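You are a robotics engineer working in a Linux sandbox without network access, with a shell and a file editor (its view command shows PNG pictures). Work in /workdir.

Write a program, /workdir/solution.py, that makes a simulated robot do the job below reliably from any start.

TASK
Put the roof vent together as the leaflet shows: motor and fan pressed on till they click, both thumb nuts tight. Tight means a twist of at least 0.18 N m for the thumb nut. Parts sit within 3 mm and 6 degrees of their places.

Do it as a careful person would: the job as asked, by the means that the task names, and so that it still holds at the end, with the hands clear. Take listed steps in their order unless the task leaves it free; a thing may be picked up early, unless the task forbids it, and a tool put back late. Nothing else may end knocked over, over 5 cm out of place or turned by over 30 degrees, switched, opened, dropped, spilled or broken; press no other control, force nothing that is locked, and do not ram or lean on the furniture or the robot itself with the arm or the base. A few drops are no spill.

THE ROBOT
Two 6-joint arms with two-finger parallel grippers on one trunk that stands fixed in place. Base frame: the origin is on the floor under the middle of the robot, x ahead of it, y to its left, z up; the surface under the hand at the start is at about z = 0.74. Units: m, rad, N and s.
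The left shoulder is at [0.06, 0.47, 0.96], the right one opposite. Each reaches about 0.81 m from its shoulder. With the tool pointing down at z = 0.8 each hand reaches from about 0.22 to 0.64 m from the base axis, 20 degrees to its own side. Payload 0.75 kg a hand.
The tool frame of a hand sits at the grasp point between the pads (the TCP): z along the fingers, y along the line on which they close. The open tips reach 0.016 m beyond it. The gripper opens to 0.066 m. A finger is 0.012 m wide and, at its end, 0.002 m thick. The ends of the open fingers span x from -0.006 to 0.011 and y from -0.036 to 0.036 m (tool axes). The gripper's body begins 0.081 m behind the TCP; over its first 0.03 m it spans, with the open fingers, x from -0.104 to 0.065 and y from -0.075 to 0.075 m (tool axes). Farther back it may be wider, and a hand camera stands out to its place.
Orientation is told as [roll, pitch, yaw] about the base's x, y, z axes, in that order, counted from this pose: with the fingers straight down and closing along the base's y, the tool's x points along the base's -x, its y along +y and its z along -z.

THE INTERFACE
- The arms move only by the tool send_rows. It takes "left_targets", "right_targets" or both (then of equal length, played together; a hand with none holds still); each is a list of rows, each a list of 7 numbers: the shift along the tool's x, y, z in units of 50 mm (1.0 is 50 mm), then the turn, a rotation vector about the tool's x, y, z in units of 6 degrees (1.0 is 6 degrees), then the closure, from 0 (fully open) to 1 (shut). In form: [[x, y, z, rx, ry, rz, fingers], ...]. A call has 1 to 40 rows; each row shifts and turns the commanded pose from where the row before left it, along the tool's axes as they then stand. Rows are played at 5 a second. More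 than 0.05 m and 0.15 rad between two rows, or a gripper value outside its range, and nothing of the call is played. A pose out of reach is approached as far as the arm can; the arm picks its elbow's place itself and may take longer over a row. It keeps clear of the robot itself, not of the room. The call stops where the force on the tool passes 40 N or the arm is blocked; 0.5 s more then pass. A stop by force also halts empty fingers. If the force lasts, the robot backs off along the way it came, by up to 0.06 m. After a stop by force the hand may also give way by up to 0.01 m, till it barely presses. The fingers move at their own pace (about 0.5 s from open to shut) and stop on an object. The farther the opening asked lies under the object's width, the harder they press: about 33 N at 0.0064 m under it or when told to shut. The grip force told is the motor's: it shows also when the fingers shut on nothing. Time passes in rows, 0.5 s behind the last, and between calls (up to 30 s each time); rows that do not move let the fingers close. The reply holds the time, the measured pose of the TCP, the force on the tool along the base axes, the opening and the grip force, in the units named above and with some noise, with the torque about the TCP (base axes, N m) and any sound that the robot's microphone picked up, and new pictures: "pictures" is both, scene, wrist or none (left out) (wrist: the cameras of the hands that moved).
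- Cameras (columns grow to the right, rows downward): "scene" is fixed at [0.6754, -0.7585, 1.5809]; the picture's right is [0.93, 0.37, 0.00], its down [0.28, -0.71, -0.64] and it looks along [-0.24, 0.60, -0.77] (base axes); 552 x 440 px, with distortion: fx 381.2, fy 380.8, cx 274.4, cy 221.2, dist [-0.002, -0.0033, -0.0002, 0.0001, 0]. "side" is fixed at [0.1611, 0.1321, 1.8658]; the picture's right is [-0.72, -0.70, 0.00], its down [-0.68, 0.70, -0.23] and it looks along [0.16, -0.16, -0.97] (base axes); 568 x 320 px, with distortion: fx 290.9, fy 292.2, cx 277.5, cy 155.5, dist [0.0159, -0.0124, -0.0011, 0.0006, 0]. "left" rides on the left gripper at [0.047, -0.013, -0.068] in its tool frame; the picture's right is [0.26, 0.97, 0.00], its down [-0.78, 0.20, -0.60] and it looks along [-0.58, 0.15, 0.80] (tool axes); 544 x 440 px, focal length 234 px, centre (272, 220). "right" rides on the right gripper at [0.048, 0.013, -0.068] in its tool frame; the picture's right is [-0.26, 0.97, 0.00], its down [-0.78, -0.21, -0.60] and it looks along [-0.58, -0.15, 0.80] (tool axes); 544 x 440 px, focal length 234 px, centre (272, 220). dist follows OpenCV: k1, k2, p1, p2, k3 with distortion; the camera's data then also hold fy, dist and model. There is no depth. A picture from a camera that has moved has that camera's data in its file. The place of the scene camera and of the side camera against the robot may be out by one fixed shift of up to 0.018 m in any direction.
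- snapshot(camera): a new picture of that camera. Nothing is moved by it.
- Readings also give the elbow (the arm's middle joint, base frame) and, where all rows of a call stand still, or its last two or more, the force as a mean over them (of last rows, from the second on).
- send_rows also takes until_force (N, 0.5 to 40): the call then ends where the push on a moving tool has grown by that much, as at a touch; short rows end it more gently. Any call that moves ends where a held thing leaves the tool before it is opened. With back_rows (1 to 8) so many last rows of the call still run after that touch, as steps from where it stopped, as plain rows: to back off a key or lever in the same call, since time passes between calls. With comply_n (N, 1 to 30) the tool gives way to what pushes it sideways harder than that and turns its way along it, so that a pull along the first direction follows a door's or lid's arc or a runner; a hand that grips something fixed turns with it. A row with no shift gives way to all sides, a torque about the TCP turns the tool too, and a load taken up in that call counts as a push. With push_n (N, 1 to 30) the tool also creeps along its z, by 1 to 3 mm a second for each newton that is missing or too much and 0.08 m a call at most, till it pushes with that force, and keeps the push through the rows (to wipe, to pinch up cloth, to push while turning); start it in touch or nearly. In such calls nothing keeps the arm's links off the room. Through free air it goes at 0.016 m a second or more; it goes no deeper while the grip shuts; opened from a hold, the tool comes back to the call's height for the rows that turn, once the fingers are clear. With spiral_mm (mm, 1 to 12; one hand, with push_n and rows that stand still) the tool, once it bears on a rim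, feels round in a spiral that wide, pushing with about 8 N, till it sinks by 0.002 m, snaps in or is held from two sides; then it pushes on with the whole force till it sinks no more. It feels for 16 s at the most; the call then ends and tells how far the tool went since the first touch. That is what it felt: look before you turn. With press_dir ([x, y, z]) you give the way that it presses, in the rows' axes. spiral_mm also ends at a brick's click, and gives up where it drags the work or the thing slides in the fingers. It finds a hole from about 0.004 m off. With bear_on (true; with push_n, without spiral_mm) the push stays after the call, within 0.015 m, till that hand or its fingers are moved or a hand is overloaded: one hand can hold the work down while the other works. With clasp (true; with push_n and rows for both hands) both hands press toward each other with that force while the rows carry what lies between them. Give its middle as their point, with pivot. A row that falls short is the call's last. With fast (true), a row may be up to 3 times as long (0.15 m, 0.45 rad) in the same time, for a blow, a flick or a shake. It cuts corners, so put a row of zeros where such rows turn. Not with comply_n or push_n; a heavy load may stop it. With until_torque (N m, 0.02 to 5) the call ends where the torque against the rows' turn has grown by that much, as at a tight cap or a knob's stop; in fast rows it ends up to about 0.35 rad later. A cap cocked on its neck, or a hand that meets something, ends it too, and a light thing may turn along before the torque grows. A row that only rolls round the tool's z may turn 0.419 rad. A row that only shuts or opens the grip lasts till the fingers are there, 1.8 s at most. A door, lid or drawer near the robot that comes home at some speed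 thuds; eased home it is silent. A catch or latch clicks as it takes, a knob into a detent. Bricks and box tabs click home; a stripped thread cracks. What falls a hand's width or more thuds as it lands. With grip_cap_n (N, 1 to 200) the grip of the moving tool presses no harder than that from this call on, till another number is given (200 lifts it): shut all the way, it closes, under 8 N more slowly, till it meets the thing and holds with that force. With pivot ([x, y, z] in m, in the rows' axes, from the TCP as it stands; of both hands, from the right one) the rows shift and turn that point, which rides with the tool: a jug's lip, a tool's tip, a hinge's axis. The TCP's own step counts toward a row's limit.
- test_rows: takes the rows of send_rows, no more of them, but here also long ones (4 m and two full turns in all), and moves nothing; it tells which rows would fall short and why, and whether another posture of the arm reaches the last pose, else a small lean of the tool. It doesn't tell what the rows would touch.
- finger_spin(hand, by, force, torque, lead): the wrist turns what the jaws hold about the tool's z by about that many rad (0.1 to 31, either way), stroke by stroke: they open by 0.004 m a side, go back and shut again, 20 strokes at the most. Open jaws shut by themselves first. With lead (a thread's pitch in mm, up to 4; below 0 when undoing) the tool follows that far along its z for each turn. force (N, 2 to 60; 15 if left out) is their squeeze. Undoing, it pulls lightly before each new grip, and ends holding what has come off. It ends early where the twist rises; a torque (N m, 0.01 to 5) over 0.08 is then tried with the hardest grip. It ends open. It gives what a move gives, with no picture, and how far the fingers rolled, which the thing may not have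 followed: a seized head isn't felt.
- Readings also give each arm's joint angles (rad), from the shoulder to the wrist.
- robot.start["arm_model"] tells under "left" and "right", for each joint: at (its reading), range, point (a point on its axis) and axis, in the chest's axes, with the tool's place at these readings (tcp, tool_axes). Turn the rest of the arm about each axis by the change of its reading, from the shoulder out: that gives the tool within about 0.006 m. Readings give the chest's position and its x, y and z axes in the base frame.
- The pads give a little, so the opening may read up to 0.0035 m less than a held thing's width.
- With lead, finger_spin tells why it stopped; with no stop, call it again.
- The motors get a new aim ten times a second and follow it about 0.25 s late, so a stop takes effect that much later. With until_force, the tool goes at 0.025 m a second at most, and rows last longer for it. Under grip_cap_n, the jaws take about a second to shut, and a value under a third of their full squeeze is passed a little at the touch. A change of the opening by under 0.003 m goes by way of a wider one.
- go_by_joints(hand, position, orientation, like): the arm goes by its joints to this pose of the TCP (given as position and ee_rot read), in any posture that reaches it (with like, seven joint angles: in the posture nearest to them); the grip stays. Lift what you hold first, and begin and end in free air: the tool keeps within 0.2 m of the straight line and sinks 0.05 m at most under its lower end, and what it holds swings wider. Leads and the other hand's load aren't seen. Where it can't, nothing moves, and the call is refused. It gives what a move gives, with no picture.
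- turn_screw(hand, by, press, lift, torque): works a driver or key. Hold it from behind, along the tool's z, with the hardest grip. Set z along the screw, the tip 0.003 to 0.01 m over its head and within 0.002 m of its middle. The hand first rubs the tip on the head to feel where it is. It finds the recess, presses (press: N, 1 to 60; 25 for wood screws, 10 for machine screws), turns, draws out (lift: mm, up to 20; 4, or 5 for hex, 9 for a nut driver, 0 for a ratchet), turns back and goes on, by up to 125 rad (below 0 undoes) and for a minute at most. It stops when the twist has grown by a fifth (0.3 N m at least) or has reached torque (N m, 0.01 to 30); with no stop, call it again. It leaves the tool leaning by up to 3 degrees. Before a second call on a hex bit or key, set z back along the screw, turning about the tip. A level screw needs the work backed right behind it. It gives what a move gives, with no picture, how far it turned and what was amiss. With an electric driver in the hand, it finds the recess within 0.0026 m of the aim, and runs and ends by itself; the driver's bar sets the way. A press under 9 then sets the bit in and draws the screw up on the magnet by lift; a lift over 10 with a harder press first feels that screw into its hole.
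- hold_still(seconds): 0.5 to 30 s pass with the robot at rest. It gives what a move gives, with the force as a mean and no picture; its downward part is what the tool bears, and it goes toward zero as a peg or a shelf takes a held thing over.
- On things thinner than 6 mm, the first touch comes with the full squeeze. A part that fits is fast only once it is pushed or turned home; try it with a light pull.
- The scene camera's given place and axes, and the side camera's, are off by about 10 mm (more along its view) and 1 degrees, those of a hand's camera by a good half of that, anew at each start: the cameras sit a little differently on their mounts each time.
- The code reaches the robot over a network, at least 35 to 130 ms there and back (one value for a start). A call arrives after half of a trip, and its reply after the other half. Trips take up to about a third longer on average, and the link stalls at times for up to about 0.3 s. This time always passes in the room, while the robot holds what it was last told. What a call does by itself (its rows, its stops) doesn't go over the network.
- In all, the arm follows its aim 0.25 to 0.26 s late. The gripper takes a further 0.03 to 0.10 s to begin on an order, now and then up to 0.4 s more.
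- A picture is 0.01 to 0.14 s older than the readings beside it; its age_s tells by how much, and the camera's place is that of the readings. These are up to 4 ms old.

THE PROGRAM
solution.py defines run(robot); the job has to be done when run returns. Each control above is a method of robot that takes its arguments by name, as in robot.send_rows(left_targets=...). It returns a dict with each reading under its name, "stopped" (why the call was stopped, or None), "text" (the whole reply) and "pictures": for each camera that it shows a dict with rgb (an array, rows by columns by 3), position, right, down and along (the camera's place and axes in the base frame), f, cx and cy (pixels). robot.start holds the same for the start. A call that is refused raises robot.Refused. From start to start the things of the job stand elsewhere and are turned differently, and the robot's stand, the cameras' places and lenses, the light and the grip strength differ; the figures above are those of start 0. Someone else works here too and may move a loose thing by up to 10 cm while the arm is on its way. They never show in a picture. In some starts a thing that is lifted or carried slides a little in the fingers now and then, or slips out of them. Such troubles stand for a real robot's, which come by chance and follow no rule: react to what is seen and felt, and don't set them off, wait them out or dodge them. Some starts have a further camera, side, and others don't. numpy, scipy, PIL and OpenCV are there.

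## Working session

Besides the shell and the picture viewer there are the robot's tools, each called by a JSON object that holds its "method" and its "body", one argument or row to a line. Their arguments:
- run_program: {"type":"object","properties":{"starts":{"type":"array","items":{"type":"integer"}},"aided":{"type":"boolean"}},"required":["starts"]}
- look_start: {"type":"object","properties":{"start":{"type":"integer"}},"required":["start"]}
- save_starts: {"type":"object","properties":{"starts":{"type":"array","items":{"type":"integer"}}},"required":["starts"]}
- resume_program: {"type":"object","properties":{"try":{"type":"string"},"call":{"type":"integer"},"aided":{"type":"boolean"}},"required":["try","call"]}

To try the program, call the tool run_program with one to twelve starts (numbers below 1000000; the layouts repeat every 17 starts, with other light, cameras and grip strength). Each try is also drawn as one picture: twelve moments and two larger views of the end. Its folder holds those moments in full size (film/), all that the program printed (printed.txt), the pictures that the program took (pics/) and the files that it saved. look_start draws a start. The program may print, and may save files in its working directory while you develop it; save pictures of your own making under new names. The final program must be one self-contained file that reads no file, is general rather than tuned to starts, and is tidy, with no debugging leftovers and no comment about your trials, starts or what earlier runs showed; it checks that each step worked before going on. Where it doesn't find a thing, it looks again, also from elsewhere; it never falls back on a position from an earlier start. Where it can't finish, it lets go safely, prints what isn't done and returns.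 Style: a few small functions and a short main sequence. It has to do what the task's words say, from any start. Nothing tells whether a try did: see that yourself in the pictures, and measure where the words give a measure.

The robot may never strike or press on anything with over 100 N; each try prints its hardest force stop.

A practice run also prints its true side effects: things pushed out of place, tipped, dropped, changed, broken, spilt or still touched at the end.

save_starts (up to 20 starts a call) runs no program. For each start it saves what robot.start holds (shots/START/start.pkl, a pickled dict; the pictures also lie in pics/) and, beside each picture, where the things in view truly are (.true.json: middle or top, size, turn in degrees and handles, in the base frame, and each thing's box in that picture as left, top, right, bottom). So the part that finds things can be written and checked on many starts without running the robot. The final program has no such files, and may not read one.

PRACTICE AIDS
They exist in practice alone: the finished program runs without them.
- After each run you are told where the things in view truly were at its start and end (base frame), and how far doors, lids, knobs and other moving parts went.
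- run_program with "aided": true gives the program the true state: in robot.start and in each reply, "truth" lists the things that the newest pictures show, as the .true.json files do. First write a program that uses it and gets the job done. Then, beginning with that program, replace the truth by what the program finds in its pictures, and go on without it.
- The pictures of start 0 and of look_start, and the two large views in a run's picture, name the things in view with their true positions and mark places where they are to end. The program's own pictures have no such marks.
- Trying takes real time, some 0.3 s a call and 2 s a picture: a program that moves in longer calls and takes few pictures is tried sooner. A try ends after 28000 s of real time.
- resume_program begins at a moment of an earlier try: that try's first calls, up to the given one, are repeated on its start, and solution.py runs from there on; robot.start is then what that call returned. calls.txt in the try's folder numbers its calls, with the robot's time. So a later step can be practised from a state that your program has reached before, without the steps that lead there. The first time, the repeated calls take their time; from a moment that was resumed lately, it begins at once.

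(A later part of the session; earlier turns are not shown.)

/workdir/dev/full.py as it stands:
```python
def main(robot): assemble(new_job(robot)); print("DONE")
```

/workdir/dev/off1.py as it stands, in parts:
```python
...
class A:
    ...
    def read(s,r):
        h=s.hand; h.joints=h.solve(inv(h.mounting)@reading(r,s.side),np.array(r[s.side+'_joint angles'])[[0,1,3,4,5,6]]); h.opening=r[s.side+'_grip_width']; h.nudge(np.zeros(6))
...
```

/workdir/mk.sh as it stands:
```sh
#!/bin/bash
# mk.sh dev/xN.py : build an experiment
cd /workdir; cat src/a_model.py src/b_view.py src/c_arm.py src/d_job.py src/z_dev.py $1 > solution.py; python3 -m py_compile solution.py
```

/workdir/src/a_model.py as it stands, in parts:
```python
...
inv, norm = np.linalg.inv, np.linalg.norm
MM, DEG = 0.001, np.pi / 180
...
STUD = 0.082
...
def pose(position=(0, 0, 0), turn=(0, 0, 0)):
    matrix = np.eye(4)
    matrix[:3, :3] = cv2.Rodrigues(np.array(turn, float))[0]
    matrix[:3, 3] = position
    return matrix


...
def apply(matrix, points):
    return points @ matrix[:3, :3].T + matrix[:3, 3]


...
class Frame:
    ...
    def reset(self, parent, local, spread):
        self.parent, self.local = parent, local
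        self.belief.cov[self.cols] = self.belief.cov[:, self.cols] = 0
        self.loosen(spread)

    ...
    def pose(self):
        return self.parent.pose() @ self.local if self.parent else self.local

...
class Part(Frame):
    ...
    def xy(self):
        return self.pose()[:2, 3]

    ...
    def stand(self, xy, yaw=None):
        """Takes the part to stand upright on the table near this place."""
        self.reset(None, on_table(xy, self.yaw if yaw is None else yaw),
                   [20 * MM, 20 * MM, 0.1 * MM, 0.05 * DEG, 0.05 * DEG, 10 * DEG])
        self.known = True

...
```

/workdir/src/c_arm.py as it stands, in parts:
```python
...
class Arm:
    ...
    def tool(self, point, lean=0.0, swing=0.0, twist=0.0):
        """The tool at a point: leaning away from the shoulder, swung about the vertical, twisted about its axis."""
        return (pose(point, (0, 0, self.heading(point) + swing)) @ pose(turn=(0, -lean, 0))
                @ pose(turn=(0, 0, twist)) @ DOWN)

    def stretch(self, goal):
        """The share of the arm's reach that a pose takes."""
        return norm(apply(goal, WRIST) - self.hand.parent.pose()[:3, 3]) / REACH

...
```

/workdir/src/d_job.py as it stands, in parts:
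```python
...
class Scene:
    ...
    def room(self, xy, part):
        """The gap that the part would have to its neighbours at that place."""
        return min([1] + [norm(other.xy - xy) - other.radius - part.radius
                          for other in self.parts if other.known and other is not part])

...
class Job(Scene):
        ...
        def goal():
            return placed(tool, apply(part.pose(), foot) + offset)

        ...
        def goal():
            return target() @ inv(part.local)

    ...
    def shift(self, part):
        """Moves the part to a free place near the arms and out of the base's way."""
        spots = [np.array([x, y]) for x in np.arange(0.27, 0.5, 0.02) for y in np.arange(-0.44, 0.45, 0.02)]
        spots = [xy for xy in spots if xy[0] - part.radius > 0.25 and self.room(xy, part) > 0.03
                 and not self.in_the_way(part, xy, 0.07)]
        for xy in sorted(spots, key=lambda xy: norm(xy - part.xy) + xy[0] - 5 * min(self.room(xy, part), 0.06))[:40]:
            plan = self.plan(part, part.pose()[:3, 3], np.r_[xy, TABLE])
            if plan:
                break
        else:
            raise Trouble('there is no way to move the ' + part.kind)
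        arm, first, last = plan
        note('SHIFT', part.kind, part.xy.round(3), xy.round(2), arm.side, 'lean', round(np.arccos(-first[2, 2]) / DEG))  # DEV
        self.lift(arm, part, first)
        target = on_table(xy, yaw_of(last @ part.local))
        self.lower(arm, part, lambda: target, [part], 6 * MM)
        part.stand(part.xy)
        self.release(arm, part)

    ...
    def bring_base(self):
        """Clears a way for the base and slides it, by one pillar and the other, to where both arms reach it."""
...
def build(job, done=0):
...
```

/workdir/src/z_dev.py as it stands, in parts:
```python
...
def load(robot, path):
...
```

```bash
cd /workdir; cat > dev/plansim.py <<'EOF'
import sys, pickle, time, os
os.chdir('/tmp'); src=''.join(open('/workdir/src/'+f).read() for f in ('a_model.py','b_view.py','c_arm.py','d_job.py'))
LOG=[]; OUT=[]
def note(*a):
    if a[0] in('SHIFT','DRAG','FIT','TROUBLE'): OUT.append(a)
def true_of(*a): return 0
def save(*a): pass
exec(src)
lay=pickle.load(open('/workdir/dev/layouts.pkl','rb'))
class R: pass
class Sim(Job):
    def travel(s,*a): pass
    def check(s,arm,*t,**k): return list(t)
    def find(s,p): pass
    def let_go(s): pass
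    def release(s,*a): pass
    def click(s,*a): pass
    def tighten(s,nut):
        arm=min(s.arms,key=lambda arm:norm(nut.pose()[:3,3]-arm.shoulder)); OUT.append(('T',round(arm.stretch(arm.tool(nut.pose()[:3,3]+[0,0,.05])),2)))
    def pick(s,arm,part,tool,foot=None):
        s.foot=foot; arm.hand.local=inv(arm.hand.parent.pose())@tool; arm.grip=arm.play=arm.rise=lambda *a:None
        def move(goal,speed):
            way=goal[:3,3]-tool[:3,3]; b=s.base; p=apply(b.pose(),foot)[:2]; c=b.xy.copy(); d=way[:2]/50
            for _ in range(50):
                u=(p-c)/norm(p-c); tail=p-u*.17; p=p+d; u=(p-tail)/norm(p-tail); c=p-u*STUD
                g=s.room(c,b)
                if g<0.004: OUT.append(('BUMP',round(g*1e3))); 
            u=u*np.sign(foot[0]); b.stand(c,np.arctan2(u[1],u[0]))
        arm.move=move
    def lift(s,arm,part,tool): s.pick(arm,part,tool); part.reset(arm.hand,inv(tool)@part.pose(),[1]*6)
    def lower(s,arm,part,target,things,depth): arm.hand.local=inv(arm.hand.parent.pose())@target()@inv(part.local); return 1
for i in map(int,sys.argv[1:]) if sys.argv[1:] else range(17):
    r=R(); r.start=pickle.load(open(f'/workdir/shots/{i}/start.pkl','rb')); job=Sim(r); OUT.clear(); t=time.time()
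    for n,c,y in lay[i]:
        k=n.split()[-1]; p=next((p for p in job.parts if p.kind==k and not p.known),None)
        if p: p.stand(np.array(c),y*DEG)
    try: job.bring_base(); OUT.append(('@',job.base.xy.round(2),round(job.base.yaw/DEG))); build(job)
    except Trouble as e: OUT.append(('FAIL',e))
    def f(a):
        if a[0]=='SHIFT': return 'S:%s>%d,%d%s%d'%(a[1][:3],a[3][0]*100+.5,round(a[3][1]*100),a[4][0],a[6])
        if a[0]=='DRAG': return 'D%s%d'%(a[1][0],a[7])
        if a[0]=='FIT': return '%s%s%d'%(a[1][:2],a[3][0].upper(),a[5])
        return ''.join(map(str,a))
    o=[f(a) for a in OUT]; o=[x for k,x in enumerate(o) if not(x.startswith('BUMP') and o[k+1].startswith('BUMP'))]
    print(i,' '.join(o),'%.0fs'%(time.time()-t))
EOF
python3 dev/plansim.py 2>&1 | cut -c1-330
```

```text
0 S:nut>27,18l0 Dl8 Dr4 Dl0 @[0.36 0.  ]-74 scL0 moL0 faL0 spR20 spR0 doR0 nuL0 nuR0 T0.85 T0.9 0s
1 S:mot>27,-18r0 S:spa>27,18l0 S:spa>35,-22r0 Dl20 Dr8 S:scr>39,24l0 Dl0 @[0.37 0.01]-64 scL0 moR0 faL0 spL0 spR0 doR16 nuR16 nuR0 T0.85 T0.94 0s
2 S:nut>27,-18r0 S:mot>27,20l0 Dl0 S:nut>39,-18r12 Dr8 Dl0 @[0.35 0.  ]103 scL0 moL0 faL0 S:spa>27,-30r36 spR20 spR0 doR0 nuR16 nuR0 T0.85 T0.89 0s
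3 S:nut>27,-18r0 S:spa>27,20l0 Dr0 Dl0 @[ 0.35 -0.01]-89 scL0 moL4 faL0 spL0 spR0 doR0 nuR16 nuR0 T0.87 T0.86 0s
4 S:spa>27,18l0 S:nut>27,-18r0 Dl8 Dr8 Dl0 @[0.37 0.01]-68 scL0 moL0 faL0 spL0 spR0 doR24 nuR16 nuR0 T0.85 T0.93 0s
5 S:mot>27,24l0 S:nut>27,-22r0 Dl40 Dl16 Dl0 @[0.34 0.  ]-86 scL0 moL0 faL0 spL0 spR0 doR0 nuR16 nuR0 T0.85 T0.86 0s
6 S:nut>27,18l0 S:nut>27,28l0 Dl0 Dr12 Dl0 @[0.36 0.  ]-71 scL0 moL0 faL0 spR20 spR24 doR4 nuL0 nuL20 T0.85 T0.91 0s
7 S:spa>27,24l0 Dr0 @[ 0.37 -0.01]66 scL0 moL0 faL0 spL0 spL24 doR0 nuR24 nuR0 T0.93 T0.85 0s
8 S:spa>27,22l0 S:mot>27,32l0 Dr44 Dr16 @[ 0.37 -0.02]142 S:scr>37,42l12 scL0 moL0 faL4 spL0 spL28 doR0 nuR0 nuR0 T0.89 T0.97 0s
9 S:mot>27,18l0 S:spa>27,-18r0 Dl8 Dr0 @[ 0.37 -0.01]-113 scL0 moL0 faL0 spR24 spR0 doR0 nuR24 nuR0 T0.93 T0.85 0s
10 S:spa>27,18l0 Dr20 @[ 0.35 -0.02]157 S:scr>49,42l4 scL0 moL0 faL4 spL0 spR0 doR0 nuR8 nuR0 T0.9 T0.98 0s
11 S:spa>27,-18r0 S:nut>37,-18r0 S:mot>27,18l0 Dl40 Dl16 Dl0 @[0.31 0.01]59 S:scr>49,40l12 scL0 moL0 faL0 spR20 spR0 doR0 nuR20 nuR0 T0.87 T0.83 0s
12 S:nut>27,-18r0 S:dom>39,-44r12 S:nut>27,20l0 S:spa>27,28l0 Dl12 Dl0 Dl4 Dr0 @[ 0.34 -0.  ]85 scL0 moL0 faL0 spL0 spR0 doR0 nuL0 nuR0 T0.86 T0.85 0s
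13 S:mot>27,18l0 S:spa>27,-18r0 S:spa>35,18l0 S:nut>37,-20r4 Dr36 Dl24 Dl0 @[0.33 0.  ]-93 scL0 moL0 faL0 spL0 spR0 doR0 nuR16 nuR0 T0.85 T0.84 0s
14 S:mot>27,-18r0 S:nut>27,18l0 Dl0 Dr4 @[0.37 0.01]-93 scL0 moR0 faL0 spL0 spR0 doR8 nuL0 nuR8 T0.88 T0.9 0s
15 S:spa>27,-22r0 Dl0 @[0.38 0.  ]111 scL0 moL0 faL0 spL0 spR0 doR8 nuR20 nuR0 T0.87 T0.94 0s
16 S:mot>27,18l0 S:nut>27,-18r0 S:spa>27,-26r0 Dl16 Dr4 Dl0 @[0.36 0.01]-69 scL0 moL0 faL0 spR20 spR0 doR16 nuR16 nuR0 T0.85 T0.92 0s
```

```bash
cd /workdir; sed -i 's/xy\[0\] - part.radius > 0.25 /xy[0] - part.radius > 0.265 /; s/np.arange(0.27, 0.5, 0.02)/np.arange(0.29, 0.5, 0.02)/' src/d_job.py; python3 dev/plansim.py 2>&1 | grep -c -E 'FAIL|BUMP'; ./mk.sh dev/full.py
```

```text
0
```

{"method": "run_program", "body": {
  "starts": [0,3,5,14],
  "aided": true
}}

```text
start 0: the program ran to its end; ended at 963 s after 860 calls; force stops 0; side effects: none; picture: runs/028_start0/film.png
truly, at the start (base frame, m): vent base middle [0.505, 0.007, 0.794], turned -100.0 degrees; fly screen middle [0.498, 0.261, 0.749], turned 87.0 degrees; vent dome middle [0.492, -0.404, 0.765], turned -122.0 degrees; spacer middle [0.354, -0.146, 0.76], turned -21.0 degrees; spacer middle [0.302, -0.414, 0.76], turned -37.0 degrees; fan motor middle [0.372, 0.171, 0.76], turned -45.0 degrees; fan middle [0.343, 0.301, 0.753], turned 92.0 degrees; thumb nut middle [0.313, 0.023, 0.747], turned -31.0 degrees; thumb nut middle [0.299, -0.16, 0.747], turned 30.0 degrees
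truly, at the end (base frame, m): vent base middle [0.353, -0.01, 0.794], turned -77.0 degrees; fly screen middle [0.353, -0.011, 0.758], turned 40.0 degrees; vent dome middle [0.353, -0.009, 0.864], turned -72.0 degrees; spacer middle [0.334, 0.07, 0.81], turned -21.0 degrees; spacer middle [0.372, -0.09, 0.81], turned 35.0 degrees; fan middle [0.354, -0.01, 0.81], turned 19.0 degrees; thumb nut middle [0.29, 0.179, 0.747], turned -22.0 degrees; thumb nut middle [0.299, -0.16, 0.747], turned 30.0 degrees
trouble at 158 shift spacer there is no way to move the spacer
trouble at 615 fit dome stopped in row 3 (right hand): the held thing left the tool; the commanded pose is now the measured one
trouble at 648 fit dome stopped in row 2 (right hand): the held thing left the tool; the commanded pose is now the measured one
trouble at 832 fit dome the dome would not go on
~~~~~^^^^^^
  File "solution.py", line 687, in find
    self.survey([part], part.xy)
    ~~~~~~~~~~~^^^^^^^^^^^^^^^^^
  File "solution.py", line 683, in survey
    raise Trouble('not to be seen: ' + ', '.join(part.kind for part in missing if not part.known))
<run_path>.Trouble: not to be seen: dome

start 3: the program ran to its end; ended at 661 s after 670 calls; force stops 0; side effects: none; picture: runs/028_start3/film.png
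truly, at the start (base frame, m): vent base middle [0.452, -0.05, 0.794], turned -89.0 degrees; fly screen middle [0.529, 0.163, 0.749], turned -9.0 degrees; vent dome middle [0.526, -0.394, 0.765], turned -170.0 degrees; spacer middle [0.319, -0.26, 0.76], turned -171.0 degrees; spacer middle [0.301, 0.022, 0.76], turned 159.0 degrees; fan motor middle [0.342, 0.152, 0.76], turned 167.0 degrees; fan middle [0.357, 0.299, 0.753], turned -111.0 degrees; thumb nut middle [0.298, -0.128, 0.747], turned -164.0 degrees; thumb nut middle [0.55, -0.198, 0.747], turned -124.0 degrees
truly, at the end (base frame, m): vent base middle [0.354, 0.008, 0.794], turned -105.0 degrees; fly screen middle [0.355, 0.008, 0.758], turned -24.0 degrees; vent dome middle [0.354, 0.008, 0.845], turned -105.0 degrees; spacer middle [0.333, -0.071, 0.81], turned -154.0 degrees; spacer middle [0.376, 0.088, 0.81], turned 137.0 degrees; fan motor middle [0.354, 0.008, 0.788], turned -168.0 degrees; fan middle [0.353, 0.007, 0.81], turned -145.0 degrees; thumb nut middle [0.291, -0.181, 0.747], turned -168.0 degrees; thumb nut middle [0.55, -0.198, 0.747], turned -124.0 degrees
 getattr(s._r, name)(**kw); s.keep(name, kw, r)
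           ~~~~~~~~~~~~^^
Refused: row 1 steps farther than a row can; nothing moved

start 5: the program ran to its end; ended at 1261 s after 1314 calls; force stops 0; side effects: none; picture: runs/028_start5/film.png
truly, at the start (base frame, m): vent base middle [0.519, -0.019, 0.794], turned -165.0 degrees; fly screen middle [0.438, 0.193, 0.749], turned -88.0 degrees; vent dome middle [0.457, -0.359, 0.765], turned 1.0 degrees; spacer middle [0.296, 0.159, 0.76], turned 115.0 degrees; spacer middle [0.287, -0.288, 0.76], turned -175.0 degrees; fan motor middle [0.337, 0.033, 0.76], turned 142.0 degrees; fan middle [0.384, 0.355, 0.753], turned 59.0 degrees; thumb nut middle [0.356, -0.093, 0.747], turned -136.0 degrees; thumb nut middle [0.315, -0.146, 0.747], turned -150.0 degrees
truly, at the end (base frame, m): vent base middle [0.316, 0.037, 0.794], turned -136.0 degrees; fly screen middle [0.316, 0.037, 0.758], turned -128.0 degrees; vent dome middle [0.317, 0.037, 0.845], turned 44.0 degrees; spacer middle [0.375, 0.094, 0.81], turned 88.0 degrees; spacer middle [0.257, -0.019, 0.81], turned -159.0 degrees; fan motor middle [0.316, 0.037, 0.788], turned 131.0 degrees; fan middle [0.317, 0.038, 0.81], turned 21.0 degrees; thumb nut middle [0.257, -0.019, 0.848], turned -173.0 degrees; thumb nut middle [0.375, 0.094, 0.848], turned -163.0 degrees
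trouble at 199 shift screen the hand did not get round the screen
trouble at 273 drag base stopped in row 11 (left hand): the held thing left the tool; the commanded pose is now the measured one
  return _methods._mean(a, axis=axis, dtype=dtype,
  ret = ret.dtype.type(ret / rcount)
trouble at 1286 tighten nut a nut did not get tight
~~~~~~^^^^^^
  File "solution.py", line 687, in find
    self.survey([part], part.xy)
    ~~~~~~~~~~~^^^^^^^^^^^^^^^^^
  File "solution.py", line 683, in survey
    raise Trouble('not to be seen: ' + ', '.join(part.kind for part in missing if not part.known))
<run_path>.Trouble: not to be seen: nut

start 14: the program ran to its end; ended at 1125 s after 1082 calls; force stops 0; side effects: none; picture: runs/028_start14/film.png
truly, at the start (base frame, m): vent base middle [0.474, 0.048, 0.794], turned -93.0 degrees; fly screen middle [0.484, 0.297, 0.749], turned -110.0 degrees; vent dome middle [0.465, -0.242, 0.765], turned -80.0 degrees; spacer middle [0.405, 0.196, 0.76], turned -86.0 degrees; spacer middle [0.316, -0.26, 0.76], turned 153.0 degrees; fan motor middle [0.291, -0.101, 0.76], turned 55.0 degrees; fan middle [0.361, 0.457, 0.753], turned 22.0 degrees; thumb nut middle [0.225, 0.1, 0.747], turned 134.0 degrees; thumb nut middle [0.333, -0.01, 0.747], turned 80.0 degrees
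truly, at the end (base frame, m): vent base middle [0.345, -0.01, 0.794], turned -88.0 degrees; fly screen middle [0.345, -0.009, 0.758], turned -89.0 degrees; vent dome middle [0.345, -0.011, 0.845], turned -88.0 degrees; spacer middle [0.342, 0.072, 0.81], turned -118.0 degrees; spacer middle [0.348, -0.092, 0.81], turned -163.0 degrees; fan motor middle [0.345, -0.01, 0.788], turned -5.0 degrees; fan middle [0.346, -0.011, 0.81], turned -34.0 degrees; thumb nut middle [0.225, 0.1, 0.747], turned 134.0 degrees; thumb nut middle [0.341, 0.072, 0.848], turned 28.0 degrees
trouble at 729 fit nut the hand did not get round the nut
trouble at 817 fit nut the hand did not get round the nut
trouble at 905 fit nut the hand did not get round the nut
trouble at 993 fit nut the hand did not get round the nut
trouble at 1081 fit nut the hand did not get round the nut
irst)
    ~~~~~~~~~^^^^^^^^^^^^^^^^^^
  File "solution.py", line 776, in lift
    self.pick(arm, part, tool)
    ~~~~~~~~~^^^^^^^^^^^^^^^^^
  File "solution.py", line 768, in pick
    raise Trouble('the hand did not get round the ' + part.kind)
<run_path>.Trouble: the hand did not get round the nut
```

```bash
cd /workdir; cat > dev/sum.sh <<'EOF'
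#!/bin/bash
# sum.sh RUN : key lines
grep -E 'SHIFT|DRAG|FIT|TROUBLE|depth|stroke|heard|found' runs/$1/notes.txt | sed -E 's/, / /g; s/\[\(//g; s/\)\]//g; s/send_rows //' | cut -c1-${2:-150}
EOF
chmod +x dev/sum.sh; dev/sum.sh 028_start0
```

```text
#49   found dome 1.03 [ 0.493 -0.401] 59
#49   found screen 0.99 [0.498 0.266] 0
#49   found motor 0.98 [0.374 0.174] 0
#49   found spacer 0.96 [ 0.353 -0.142] 0
#49   found nut 0.95 [ 0.297 -0.157] 0
#49   found nut 0.93 [0.312 0.023] 0
#49   found spacer 0.91 [ 0.362 -0.141] 0
#49   found fan 0.91 [0.344 0.303] 20
#49 SHIFT nut [0.312 0.023] [0.29 0.18] left lean 0
#97 DRAG left 1 [0.507 0.009] 80 [-0.1   -0.004  0.   ] lean 8
#123   found base 0.96 [0.449 0.022] -81
#123 DRAG right 1 [0.449 0.022] -81 [-0.098 -0.017  0.   ] lean 0
#157   found base 0.93 [ 0.354 -0.009] -78
#157 TROUBLE shift spacer there is no way to move the spacer
#164   found spacer 0.97 [ 0.305 -0.41 ] 0
#164 SHIFT spacer [ 0.305 -0.41 ] [ 0.29 -0.4 ] right lean 0
#215 SHIFT spacer [ 0.362 -0.141] [ 0.29 -0.24] right lean 0
#266 FIT screen 0 left lean 0
#325   depth 23.5 of 26 [0.354 -0.011 0.758] 40.0 0 0.749 [0.353 -0.01 0.794] -77.0 0 0.74
#329 FIT motor 0 left lean 0
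#380 heard: snap
#380   depth 6.7 of 8 [0.353 -0.01 0.788] -29.0 0 0.767 [0.353 -0.01 0.794] -77.0 0 0.74
#384 FIT fan 0 left lean 0
#435 heard: snap
#435   depth 9.5 of 11 [0.355 -0.01 0.811] 19.0 1 0.796 [0.353 -0.01 0.794] -77.0 0 0.74
#439 FIT spacer -1 right lean 16
#508   depth 59.8 of 59 [0.334 0.07 0.81] -21.0 0 0.79) ([0.286 -0.404 0.76] -34.0 0 0.74 [0.353 -0.01 0.795] -77.0 0 0.74
#512 FIT spacer 1 right lean 0
#580   depth 58.5 of 59 [0.334 0.07 0.81] -21.0 0 0.79) ([0.372 -0.09 0.81] 35.0 1 0.79 [0.353 -0.01 0.794] -77.0 0 0.74
#584 FIT dome 0 right lean 0
#614 TROUBLE fit dome stopped in row 3 (right hand): the held thing left the tool; the commanded pose is now the measured one
#619   found dome 1.0 [ 0.482 -0.401] 59
#619 FIT dome 0 right lean 0
#647 TROUBLE fit dome stopped in row 2 (right hand): the held thing left the tool; the commanded pose is now the measured one
#652   found dome 1.01 [ 0.469 -0.403] 59
#652 FIT dome 0 right lean 0
#694   depth -2.8 of 17 [0.355 -0.01 0.864] -72.0 1 0.837 [0.353 -0.01 0.794] -77.0 0 0.74
#710   depth -1.9 of 17 [0.352 -0.009 0.864] -72.0 0 0.839 [0.353 -0.01 0.794] -77.0 0 0.74
#725   depth -1.6 of 17 [0.352 -0.011 0.864] -72.0 0 0.839 [0.353 -0.01 0.794] -77.0 0 0.74
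#739   depth -1.9 of 17 [0.354 -0.01 0.864] -72.0 0 0.838 [0.353 -0.01 0.794] -77.0 0 0.74
#755   depth -1.7 of 17 [0.353 -0.009 0.864] -72.0 0 0.839 [0.353 -0.01 0.794] -77.0 0 0.74
#770   depth -1.8 of 17 [0.353 -0.011 0.864] -72.0 0 0.838 [0.353 -0.01 0.794] -77.0 0 0.74
#785   depth -2.1 of 17 [0.355 -0.01 0.864] -72.0 0 0.839 [0.353 -0.01 0.794] -77.0 0 0.74
#800   depth -1.8 of 17 [0.352 -0.009 0.864] -72.0 0 0.839 [0.353 -0.01 0.794] -77.0 0 0.74
#815   depth -1.7 of 17 [0.355 -0.01 0.864] -72.0 0 0.839 [0.353 -0.01 0.794] -77.0 0 0.74
#831   depth -1.8 of 17 [0.353 -0.009 0.864] -72.0 0 0.839 [0.353 -0.01 0.794] -77.0 0 0.74
#831 TROUBLE fit dome the dome would not go on
```

```bash
cd /workdir; for s in 3 5 14; do echo == $s; dev/sum.sh 028_start$s 60 | grep -E 'depth|FIT|heard' | awk '{$1="";printf "%s;", substr($0,1,22)}'; echo; grep pressed runs/028_start$s/notes.txt | awk '{printf "%s:%s ", $3,$6}'; echo; done; grep -B12 -m1 Refused runs/028_start3/notes.txt | grep -E 'line|#' | cut -c1-150; grep -E '^#6(6|7)' runs/028_start3/notes.txt | tail -5 | cut -c1-200
```

```text
== 3
 FIT screen 0 left lea; depth 23.3 of 26 [0.3; FIT motor 0 left lean; heard: snap; depth 6.6 of 8 [0.338; FIT fan 0 left lean 0; heard: snap; depth 3.2 of 11 [0.33; depth 4.0 of 11 [0.34; depth 4.6 of 11 [0.35; depth 5.9 of 11 [0.35; FIT spacer 1 left lea; depth 59.2 of 59 [0.3; FIT spacer -1 right l; depth 58.3 of 59 [0.3; FIT dome 0 right lean; depth -2.0 of 17 [0.3; depth 17.0 of 17 [0.3; FIT nut 1 right lean ; point min(3 * MM heig;

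== 5
 FIT screen 0 left lea; depth 23.4 of 26 [0.3; FIT motor 0 left lean; heard: snap; depth 6.1 of 8 [0.314; FIT fan 0 left lean 0; heard: snap; depth 9.7 of 11 [0.31; FIT spacer 1 left lea; depth 58.5 of 59 [0.3; FIT spacer -1 right l; depth 57.3 of 59 [0.3; FIT dome 0 right lean; depth 16.0 of 17 [0.3; FIT nut 1 right lean ; depth -0.3 of 8 [0.33; depth 1.1 of 8 [0.334; depth -0.3 of 8 [0.33; depth 8.0 of 8 [0.334; FIT nut -1 right lean; depth 8.1 of 8 [0.257;

== 14
 FIT screen 0 left lea; depth 23.4 of 26 [0.3; FIT motor 0 right lea; heard: snap; depth 7.0 of 8 [0.344; FIT fan 0 left lean 0; heard: snap; depth 9.0 of 11 [0.34; FIT spacer -1 left le; depth 57.7 of 59 [0.3; FIT spacer 1 right le; depth 57.9 of 59 [0.3; FIT dome 0 right lean; depth 16.7 of 17 [0.3; FIT nut -1 left lean ; depth 8.3 of 8 [0.225; FIT nut 1 right lean ; FIT nut 1 right lean ; FIT nut 1 right lean ; FIT nut 1 right lean ; FIT nut 1 right lean ;

  File "solution.py", line 535, in steer
  File "solution.py", line 506, in play
  File "solution.py", line 1012, in call
#666    down [  0.4   0.1 -13.5] [ 0.8  0.8 -1.3] [-0.3, 0.7, 1.5]
#667    down [  0.2   1.6 -10. ] [ 0.1 -0.5  1.7] [-0.2, -0.2, 1.8]
#668   sight nut 0.65 [0. 0.]
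#669    down [ 0.3  1.  -6.5] [ 1.6  1.4 -4.4] [-1.2, -0.7, 1.5]
#669 Traceback (most recent call last):
```

```bash
cd /workdir; grep -E '^#(60[5-9]|61[0-4]|64[0-7]|67[5-9]|68[0-9]) ' runs/028_start0/notes.txt | grep -v down | cut -c1-140; echo; grep -E '^#6(5[5-9]|6)' runs/028_start3/notes.txt | cut -c1-120; ls runs/028_start0/o6[0-9]*dome* | tr '\n' ' '; ls -l --time-style=full-iso runs/028_start*/log.pkl | awk '{print $7,$9}'
```

```text
#608   sight dome 0.76 [0. 0.]
#609   width 0.0269 short -0.4
#610   sight dome 0.71 [0. 0.]
#612   sight dome 0.68 [0.4 0.2]
#612   held [ 2.4  0.2 49.3] [0.5 0. ]
#614 send_rows stopped in row 3 (right hand): the held thing left the tool; the commanded pose is now the measured one
#614 TROUBLE fit dome stopped in row 3 (right hand): the held thing left the tool; the commanded pose is now the measured one
#641   sight dome 0.77 [0. 0.]
#642   width 0.0269 short 0.7
#643   sight dome 0.72 [ 0. -0.]
#645   sight dome 0.7 [ 0. -0.]
#645   held [ 2.8  0.1 50.8] [0.8 0. ]
#647 send_rows stopped in row 2 (right hand): the held thing left the tool; the commanded pose is now the measured one
#647 TROUBLE fit dome stopped in row 2 (right hand): the held thing left the tool; the commanded pose is now the measured one
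#675   sight dome 0.76 [-0.  0.]
#676   width 0.0269 short -1.3
#677   sight dome 0.72 [ 0.5 -0.3]
#679   sight dome 0.66 [ 0.5 -0.3]
#679   held [ 0.7  0.2 49.6] [ 1.5 -0.1]
#683   sight dome 0.44 [1.3 3.2]
#686   sight dome 0.46 [1.3 3.2]

#66    down [-0.5  0.3 -9.7] [-0.3  0.2 -0.1] [0.5, 0.7, 1.8]
#655    down [ -0.2   3.2 -42.8] [ 0.6 -0.4  0. ] [1.3, -0.6, 2.3]
#656    down [  1.1   3.  -36.6] [ 0.8 -0.6  0. ] [0.3, -1.1, 0.9]
#657   sight nut 0.67 [-0.  0.]
#658    down [ -0.4   0.5 -34.3] [ 0.2 -0.1  0.1] [0.7, 0.3, 1.6]
#659    down [ -0.2  -0.4 -31.6] [ 0.3  0.3 -1.1] [0.2, 0.4, 0.3]
#660    down [ -0.9  -0.2 -29.5] [ 0.3  0.3 -0.4] [0.9, -0.3, 1.9]
#661    down [ -0.2  -0.7 -25.9] [ 0.4  0.2 -0.3] [1.4, 0.2, 0.9]
#662    down [  0.6  -0.4 -23. ] [0.5 0.2 0.3] [0.0, 0.0, 1.4]
#663    down [ -0.4  -0.2 -20.5] [ 1.2  1.2 -2.2] [-0.1, 1.2, 1.7]
#664   sight nut 0.67 [-0.  0.]
#665    down [  0.2   0.7 -16.9] [0.3 0.2 0.6] [-1.1, -1.1, 1.3]
#666    down [  0.4   0.1 -13.5] [ 0.8  0.8 -1.3] [-0.3, 0.7, 1.5]
#667    down [  0.2   1.6 -10. ] [ 0.1 -0.5  1.7] [-0.2, -0.2, 1.8]
#668   sight nut 0.65 [0. 0.]
#669    down [ 0.3  1.  -6.5] [ 1.6  1.4 -4.4] [-1.2, -0.7, 1.5]
#669 Traceback (most recent call last):
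runs/028_start0/o600_check_dome.jpg runs/028_start0/o604_check_dome.jpg runs/028_start0/o608_check_dome.jpg runs/028_start0/o610_check_dome.jpg runs/028_start0/o612_check_dome.jpg runs/028_start0/o624_check_dome.jpg runs/028_start0/o627_check_dome.jpg runs/028_start0/o634_check_dome.jpg runs/028_start0/o638_check_dome.jpg runs/028_start0/o641_check_dome.jpg runs/028_start0/o643_check_dome.jpg runs/028_start0/o645_check_dome.jpg runs/028_start0/o657_check_dome.jpg runs/028_start0/o660_check_dome.jpg runs/028_start0/o667_check_dome.jpg runs/028_start0/o671_check_dome.jpg runs/028_start0/o675_check_dome.jpg runs/028_start0/o677_check_dome.jpg runs/028_start0/o679_check_dome.jpg runs/028_start0/o683_check_dome.jpg runs/028_start0/o686_check_dome.jpg runs/028_start0/o690_check_dome.jpg runs/028_start0/o697_check_dome.jpg 22:35:22.895682565 runs/028_start0/log.pkl
22:35:38.339683216 runs/028_start14/log.pkl
22:32:09.251674397 runs/028_start3/log.pkl
22:39:00.447691741 runs/028_start5/log.pkl
```

```bash
cd /workdir; cat dev/mont.py; grep -E '^#(9[0-9][0-9]) ' runs/028_start5/notes.txt | grep -v down | head -20 | cut -c1-170; grep -E '^#7[12][0-9] ' runs/028_start14/notes.txt | cut -c1-110 | tail -12
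```

```text
import sys, cv2, numpy as np
def mont(ims, out, cols=3, scale=1.0, labels=None):
    ims=[cv2.imread(i) if isinstance(i,str) else i for i in ims]
    if scale!=1: ims=[cv2.resize(i,None,fx=scale,fy=scale,interpolation=cv2.INTER_AREA if scale<1 else cv2.INTER_CUBIC) for i in ims]
    H=max(i.shape[0] for i in ims); W=max(i.shape[1] for i in ims)
    cs=[]
    for k,i in enumerate(ims):
        c=np.zeros((H,W,3),np.uint8); c[:i.shape[0],:i.shape[1]]=i
        if labels: cv2.putText(c,str(labels[k]),(4,16),0,0.5,(0,255,255),1)
        cs.append(c)
    while len(cs)%cols: cs.append(np.zeros((H,W,3),np.uint8))
    cv2.imwrite(out,np.vstack([np.hstack(cs[i:i+cols]) for i in range(0,len(cs),cols)]))
if __name__=='__main__':
    out,cols,scale=sys.argv[1],int(sys.argv[2]),float(sys.argv[3]); f=sys.argv[4:]
    mont(f,out,cols,scale,[x.split('/')[-1][:-4] for x in f])
#902   sight nut 0.73 [-0.7  1.9]
#904   sight nut 0.72 [ 0. -0.]
#911   sight nut 0.7 [0. 0.]
#916   sight nut 0.68 [-0.4  0.2]
#920   sight nut 0.66 [-0.2 -0.3]
#921   width 0.0266 short -0.8
#921   stroke 0 nan [ 84.1   2.4 100.9] [([0.257, -0.023, 0.848], -174.0, 0, 0.841), ([0.378, 0.088, 0.848], -168.0, 0, 0.841)] [([0.317, 0.033, 0.794], -137.0, 0, 0.74)]
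#926   sight nut 0.72 [0. 0.]
#928   sight nut 0.75 [0.3 0.4]
#935   sight nut 0.7 [ 0.4 -0.3]
#939   sight nut 0.68 [-0.4  0.3]
#944   sight nut 0.67 [-0.3  0.2]
#945   width 0.0266 short 0.2
#945   stroke 0 nan [ 84.2   2.7 100.8] [([0.257, -0.023, 0.848], -174.0, 0, 0.841), ([0.378, 0.088, 0.848], -168.0, 0, 0.841)] [([0.317, 0.033, 0.794], -138.0, 0, 0.74)]
#950   sight nut 0.75 [ 0.4 -0.3]
#953   sight nut 0.71 [0.7 0.1]
#959   sight nut 0.68 [0. 0.]
#964   sight nut 0.67 [ 0. -0.]
#968   sight nut 0.67 [-0.3  0.2]
#969   width 0.0262 short -1.0
#722    down [ -3.    0.9 -14.5] [ 0.4 -0.1  0.4] [-0.8, -0.6, 0.5]
#723 send_rows right hand out of reach, approached as far as the arm can: row 1 (row 1: the arm would meet the
#723    down [ -3.1   0.9 -14.4] [ 0.4 -0.1  0.4] [-0.5, -0.6, 0.1]
#724 send_rows right hand out of reach, approached as far as the arm can: row 1 (row 1: the arm would meet the
#724    down [ -3.1   0.9 -14.4] [ 0.4 -0.1  0.4] [0.4, -0.2, 0.2]
#725 send_rows right hand out of reach, approached as far as the arm can: row 1 (row 1: the arm would meet the
#725    down [ -3.1   0.9 -14.4] [ 0.4 -0.1  0.4] [0.1, -0.6, 0.1]
#726 send_rows right hand out of reach, approached as far as the arm can: row 1 (row 1: the arm would meet the
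#726    down [ -3.1   1.  -14.3] [ 0.4 -0.1  0.4] [0.6, -0.7, 0.8]
#727 send_rows right hand out of reach, approached as far as the arm can: row 1 (row 1: the arm would meet the
#728   sight nut 0.62 [ 0.4 -0. ]
#728 TROUBLE fit nut the hand did not get round the nut
```

```bash
cd /workdir; grep -E '^#723 send' runs/028_start14/notes.txt | cut -c1-420; grep -E 'FIT nut' runs/028_start14/notes.txt | head -3;  python3 - <<'EOF'
import pickle,numpy as np
L=pickle.load(open('runs/028_start5/log.pkl','rb'))
for k in (900,905,921,945): print(L[k][2]['left_joint angles'],L[k][2]['right_joint angles'],L[k][2]['left_grip_width'])
m=L[0][2]['arm_model']; print([np.array(m[s]['axis'][6])@np.array(m[s]['tool_axes'][2]) for s in m])
L=pickle.load(open('runs/028_start3/log.pkl','rb'))
for k in range(661,669): print(k,L[k][2]['right_joint angles'],np.round(L[k][1]['right_targets'],2))
L=pickle.load(open('runs/028_start0/log.pkl','rb'))
for k in list(range(609,616))+list(range(644,649))+list(range(678,683)): r=L[k][2]; print(k,r['time_s'],r['right_position'],r['right_grip_width'],r['right_finger_force'],r['right_force'],len(L[k][1].get('right_targets',[])),[(t['centre'],t['tilt']) for t in r.get('truth',[]) if 'dome' in t['name']])
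EOF
python3 dev/mont.py view/m.png 2 0.6 runs/028_start0/o6{04,12,79,86}_check_dome.jpg
```

```text
#723 send_rows right hand out of reach, approached as far as the arm can: row 1 (row 1: the arm would meet the robot's body; short by 0.006 m and 0.017 rad)
#586 FIT nut -1 left lean 0
#645 FIT nut 1 right lean 12
#734 FIT nut 1 right lean 12
[-0.084, -0.471, 0.0, 2.189, 0.075, 1.421, -0.023] [-0.089, -0.463, 0.0, 2.225, 0.087, 1.415, -0.08] 0.0395
[0.85, 0.538, 0.0, 1.344, 0.077, 1.255, 2.747] [-0.093, -0.464, 0.0, 2.218, 0.087, 1.419, -0.086] 0.0485
[0.852, 0.579, 0.0, 1.395, 0.077, 1.155, 2.749] [-0.094, -0.466, 0.0, 2.215, 0.087, 1.419, -0.086] 0.0266
[0.85, 0.579, 0.0, 1.393, 0.079, 1.159, 2.751] [-0.096, -0.468, 0.0, 2.215, 0.089, 1.419, -0.087] 0.0266
[np.float64(-1.00008881), np.float64(1.00003334)]
661 [0.89, 0.274, 0.0, 2.347, -0.031, 0.108, 0.089] [[ 0.03  0.01  0.05  0.03 -0.    0.06  0.27]]
662 [0.894, 0.283, 0.0, 2.347, -0.108, 0.101, 0.178] [[ 0.03 -0.    0.05  0.02 -0.    0.05  0.27]]
663 [0.89, 0.291, 0.0, 2.347, -0.115, 0.091, 0.136] [[ 0.02 -0.09  0.06  0.03 -0.   -0.42  0.27]]
664 [0.89, 0.291, 0.0, 2.347, -0.115, 0.091, 0.136] [[ 0.    0.   -0.    0.    0.    0.    0.27]]
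665 [0.89, 0.304, 0.0, 2.351, -0.162, 0.075, 0.237] [[ 0.03  0.06  0.05 -0.01 -0.01  0.49  0.27]]
666 [0.892, 0.314, 0.0, 2.351, -0.176, 0.063, 0.215] [[ 0.01 -0.06  0.06 -0.01 -0.   -0.38  0.27]]
667 [0.887, 0.326, 0.0, 2.351, -0.131, 0.054, 0.225] [[ 0.02 -0.01  0.06  0.02 -0.01  0.77  0.27]]
668 [0.887, 0.326, 0.0, 2.351, -0.129, 0.054, 0.225] [[-0.    0.   -0.   -0.    0.   -0.    0.27]]
609 702.1 [0.4947, -0.403, 0.788] 0.0269 32.9 [1.2, -1.1, 7.7] 2 [([0.492, -0.404, 0.765], 0)]
610 703.0 [0.4946, -0.403, 0.788] 0.0269 32.5 [1.1, -0.8, 7.2] 1 [([0.492, -0.404, 0.765], 0)]
611 704.1 [0.4832, -0.4051, 0.8059] 0.0269 33.1 [-0.3, 0.1, -3.6] 2 [([0.48, -0.406, 0.783], 2)]
612 705.0 [0.4835, -0.4051, 0.8069] 0.0269 33.3 [0.1, -0.1, -4.3] 1 [([0.48, -0.406, 0.784], 2)]
613 706.4 [0.4756, -0.4069, 0.9125] 0.0129 0.1 [-0.7, 0.6, -1.8] 3 [([0.478, -0.407, 0.765], 0)]
614 707.5 [0.4721, -0.3929, 0.9191] 0.0 26.0 [-3.9, -1.5, 0.1] 11 [([0.479, -0.407, 0.765], 0)]
615 709.2 [0.473, -0.3933, 0.919] 0.0221 0.2 [0.2, 0.0, -0.5] 2 [([0.479, -0.407, 0.765], 0)]
644 740.8 [0.4713, -0.4067, 0.8085] 0.0269 33.3 [0.3, -0.2, -3.6] 2 [([0.467, -0.408, 0.784], 2)]
645 741.7 [0.4714, -0.4066, 0.8088] 0.0269 33.3 [0.0, 0.1, -4.4] 1 [([0.467, -0.408, 0.784], 2)]
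646 743.0 [0.4658, -0.4084, 0.9135] 0.0 23.6 [0.2, -0.6, -2.1] 3 [([0.467, -0.408, 0.765], 0)]
647 744.0 [0.4658, -0.4077, 0.9164] 0.0 24.1 [-1.6, -1.9, 0.2] 11 [([0.467, -0.408, 0.765], 0)]
648 745.4 [0.4658, -0.4082, 0.9164] 0.0221 0.0 [-0.6, 0.0, 0.9] 2 [([0.467, -0.408, 0.765], 0)]
678 778.0 [0.4589, -0.4088, 0.8091] 0.0269 33.0 [1.9, -0.9, -4.5] 2 [([0.457, -0.41, 0.786], 2)]
679 778.9 [0.4589, -0.4088, 0.8095] 0.0269 32.5 [0.3, 0.0, -3.6] 1 [([0.457, -0.41, 0.786], 2)]
680 780.3 [0.4522, -0.4107, 0.9122] 0.0269 32.7 [0.3, -0.4, -3.1] 3 [([0.449, -0.411, 0.889], 4)]
681 783.1 [0.3522, -0.0098, 0.9313] 0.0269 32.7 [-5.3, -5.6, -1.6] 11 [([0.352, -0.014, 0.905], 1)]
682 784.0 [0.3534, -0.0077, 0.9177] 0.0269 32.8 [0.6, 0.8, -0.6] 1 [([0.353, -0.012, 0.891], 1)]
```

View /workdir/view/m.png

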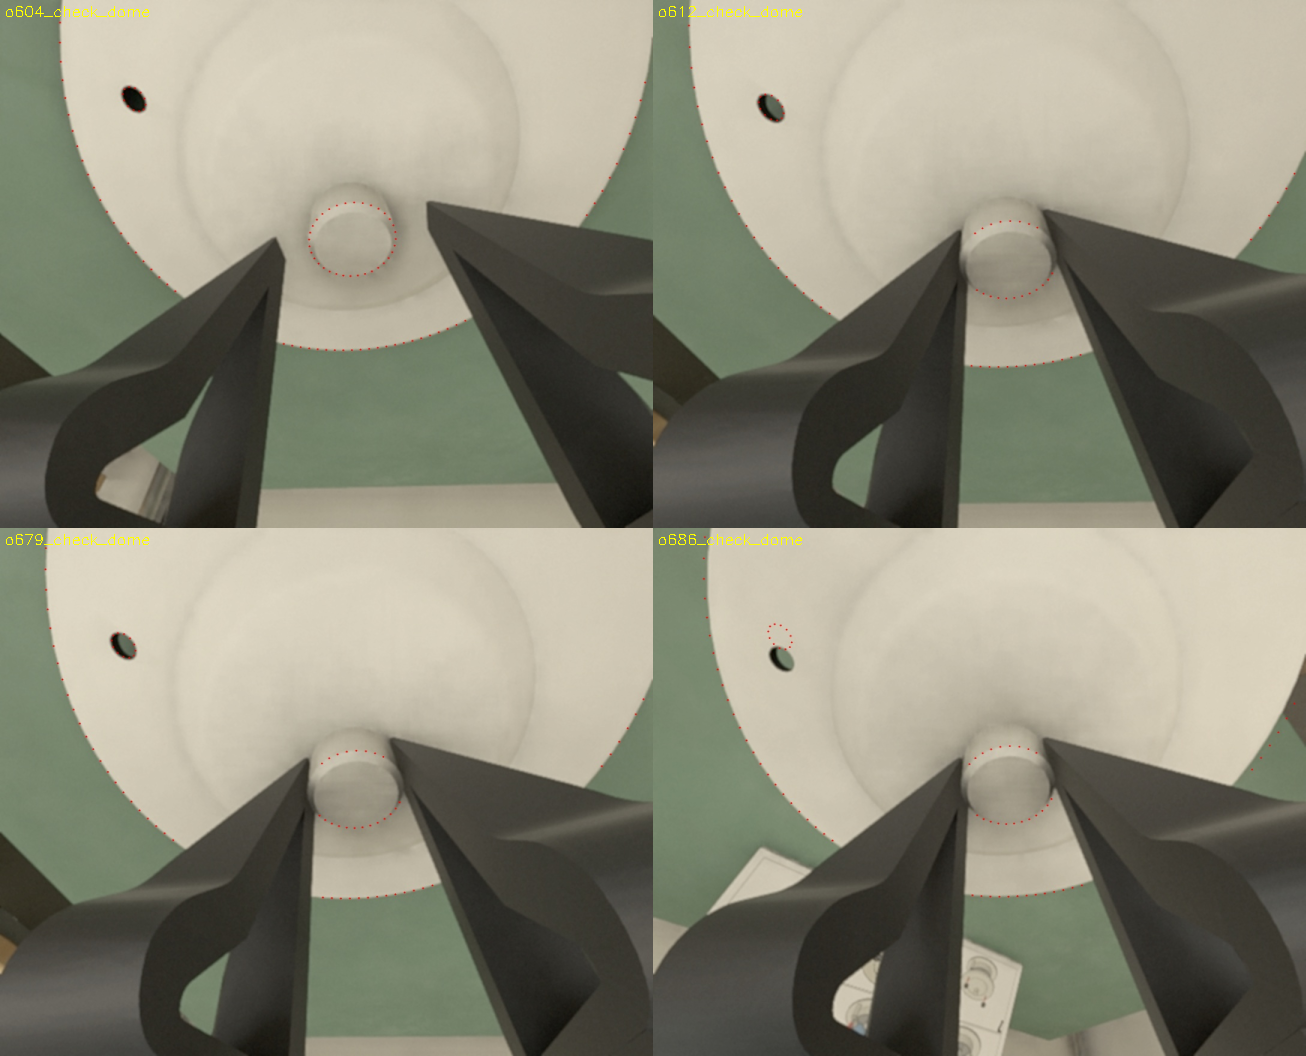

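```bash
cd /workdir; awk '/FIT fan/,/FIT spacer/' runs/028_start3/notes.txt | awk '/held/{p=1} p' | head -32 | sed -E 's/, / /g; s/ +/ /g' | cut -c1-120; echo; grep -E '^#(19[3-8]|27[0-2]|26[7-9]) ' runs/028_start5/notes.txt | sed -E 's/, / /g; s/ +/ /g' | cut -c1-150; grep -E 'DRAG|SHIFT|found base' runs/028_start5/notes.txt | cut -c1-100;  python3 dev/mont.py view/m.png 3 0.45 $(ls runs/028_start5/o19[0-9]*screen.jpg | tail -1) $(ls runs/028_start5/o2[67][0-9]*base.jpg | head -3 | tail -1) $(ls runs/028_start3/o*fan.jpg | sed -n '5p;6p;8p;9p')
```

```text
#352 held [ 0.9 -0. 30.3] [0.8 0.1]
#356 down [ -0.1 -1.7 -37.7] [-0.7 -0.2 -0.3] [-0.5 -0.9 1.1]
#357 sight fan 0.42 [-2.7 3. ]
#357 sight base 0.74 [0. 0.]
#358 down [ 0.1 -1.7 -32.1] [-0.5 -0.3 -0.2] [0.5 -1.1 1.5]
#359 down [ -0.1 -0.7 -29.2] [-0.3 -0.1 0.2] [0.0 0.9 1.0]
#360 down [ 1.6 -2. -24.7] [-0.9 -0.6 0.1] [-0.8 3.1 -0.2]
#361 down [ -0.9 1.4 -22.7] [-0.1 -0.1 0.2] [-0.2 -1.2 1.5]
#362 down [ -0.6 1. -18.8] [-0. 0. -0.2] [1.5 -2.0 0.8]
#363 sight fan 0.43 [-3. 3.3]
#363 sight base 0.75 [0. 0.]
#364 down [ 0.3 -0.1 -14.9] [-0.1 -0. -0.1] [0.9 -1.4 0.8]
#365 down [ 0.2 0.3 -14. ] [-0. 0. -0.1] [0.4 -1.2 1.4]
#366 down [ -0.3 1. -13.2] [ 0.2 0.2 -0.1] [-0.2 -0.3 2.1]
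#367 down [ 1. 0.3 -10.2] [ 0.2 -0.1 0.1] [0.6 -0.7 1.1]
#368 sight fan 0.45 [-2.7 3. ]
#368 sight base 0.74 [-0.2 -0.4]
#369 down [-0.1 -0.2 -6.7] [0. 0.2 0.1] [0.8 -0.5 1.3]
#370 down [ 0.2 -0.1 -3.2] [ 0. -0.1 0.1] [0.0 -0.5 2.6]
#371 down [ 0.4 -0.1 -0.2] [ 0.1 -0. -0.3] [0.6 -0.2 1.7]
#372 down [ 0.6 -0.1 1.8] [ 0.2 -0. 0.1] [-0.4 0.3 2.4]
#373 send_rows heard: snap
#373 down [ 0.7 -0.4 3.2] [ 0.2 -0.1 0.2] [-2.1 3.0 6.6]
#374 down [ 0.5 -0.4 3.2] [ 0.2 -0. 0.2] [-3.6 4.0 8.7]
#374 depth 3.2 of 11 [([0.336 0.008 0.81] -139.0 0 0.797)] [([0.338 0.01 0.794] -98.0 0 0.74)]
#376 down [ 2.3 -5.4 -21. ] [-2. -1.3 0.2] [1.4 -4.6 -5.0]
#377 sight fan 0.46 [-3.5 0.8]
#377 sight base 0.42 [-1.5 7.2]
#378 down [ 2.5 -3.5 -20.3] [-0.8 0.2 0.2] [-1.5 2.5 -4.6]
#379 sight fan 0.56 [-0.8 0.9]
#379 sight base 0.41 [-0.3 6.3]
#380 down [ 1. -1.9 -20.5] [-0.6 0.4 0.2] [-4.6 6.6 -4.1]

#193 sight screen 0.27 [7.7 3.3]
#194 down [-0.6 1.1 -9.5] [0.2 0.3 0.1] [0.5 -0.8 1.7]
#195 down [-0. 0.3 -6.2] [0.2 0.2 0.4] [0.4 -0.2 1.9]
#196 down [ 1.4 -1.1 -1.6] [-0.2 -0.3 0.3] [-1.6 0.9 1.3]
#197 down [ 1.6 -0.4 0.4] [-0.1 -0.2 0. ] [-1.5 0.3 2.2]
#198 sight screen 0.27 [7.9 3.6]
#198 TROUBLE shift screen the hand did not get round the screen
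#267 down [ 0.4 1.1 -6.4] [-0.1 -0.4 0.2] [-6.5 6.0 1.4]
#268 down [-0.7 1.6 -6.7] [ 0.1 -0.2 0.3] [-3.0 2.4 1.7]
#269 down [-0.8 0.8 0.1] [ 0.1 -0. 0. ] [2.1 -2.3 0.6]
#270 sight base 0.62 [-0.3 -0.2]
#271 width 0.0182 short -0.1
#272 send_rows stopped in row 11 (left hand): the held thing left the tool; the commanded pose is now the measured one
#272 TROUBLE drag base stopped in row 11 (left hand): the held thing left the tool; the commanded pose is now the measured one
#49 SHIFT motor [0.335 0.033] [0.29 0.24] left lean 0
#97 SHIFT nut [ 0.355 -0.093] [ 0.33 -0.22] right lean 0
#148 DRAG left 1 [ 0.518 -0.018] 16 [-0.096  0.029 -0.   ] lean 40
#176   found base 0.93 [0.433 0.021] 34
#176 SHIFT screen [0.434 0.194] [0.49 0.26] left lean 0
#202 SHIFT screen [0.492 0.197] [0.49 0.26] left lean 0
#251 DRAG left 1 [0.433 0.021] 34 [-0.1    0.009  0.   ] lean 8
#277   found base 0.91 [0.388 0.027] 31
#277 DRAG left 1 [0.388 0.027] 31 [-0.099  0.01   0.   ] lean 0
#307   found base 0.92 [0.312 0.038] 40
#307 SHIFT spacer [0.293 0.157] [0.37 0.22] left lean 0
```

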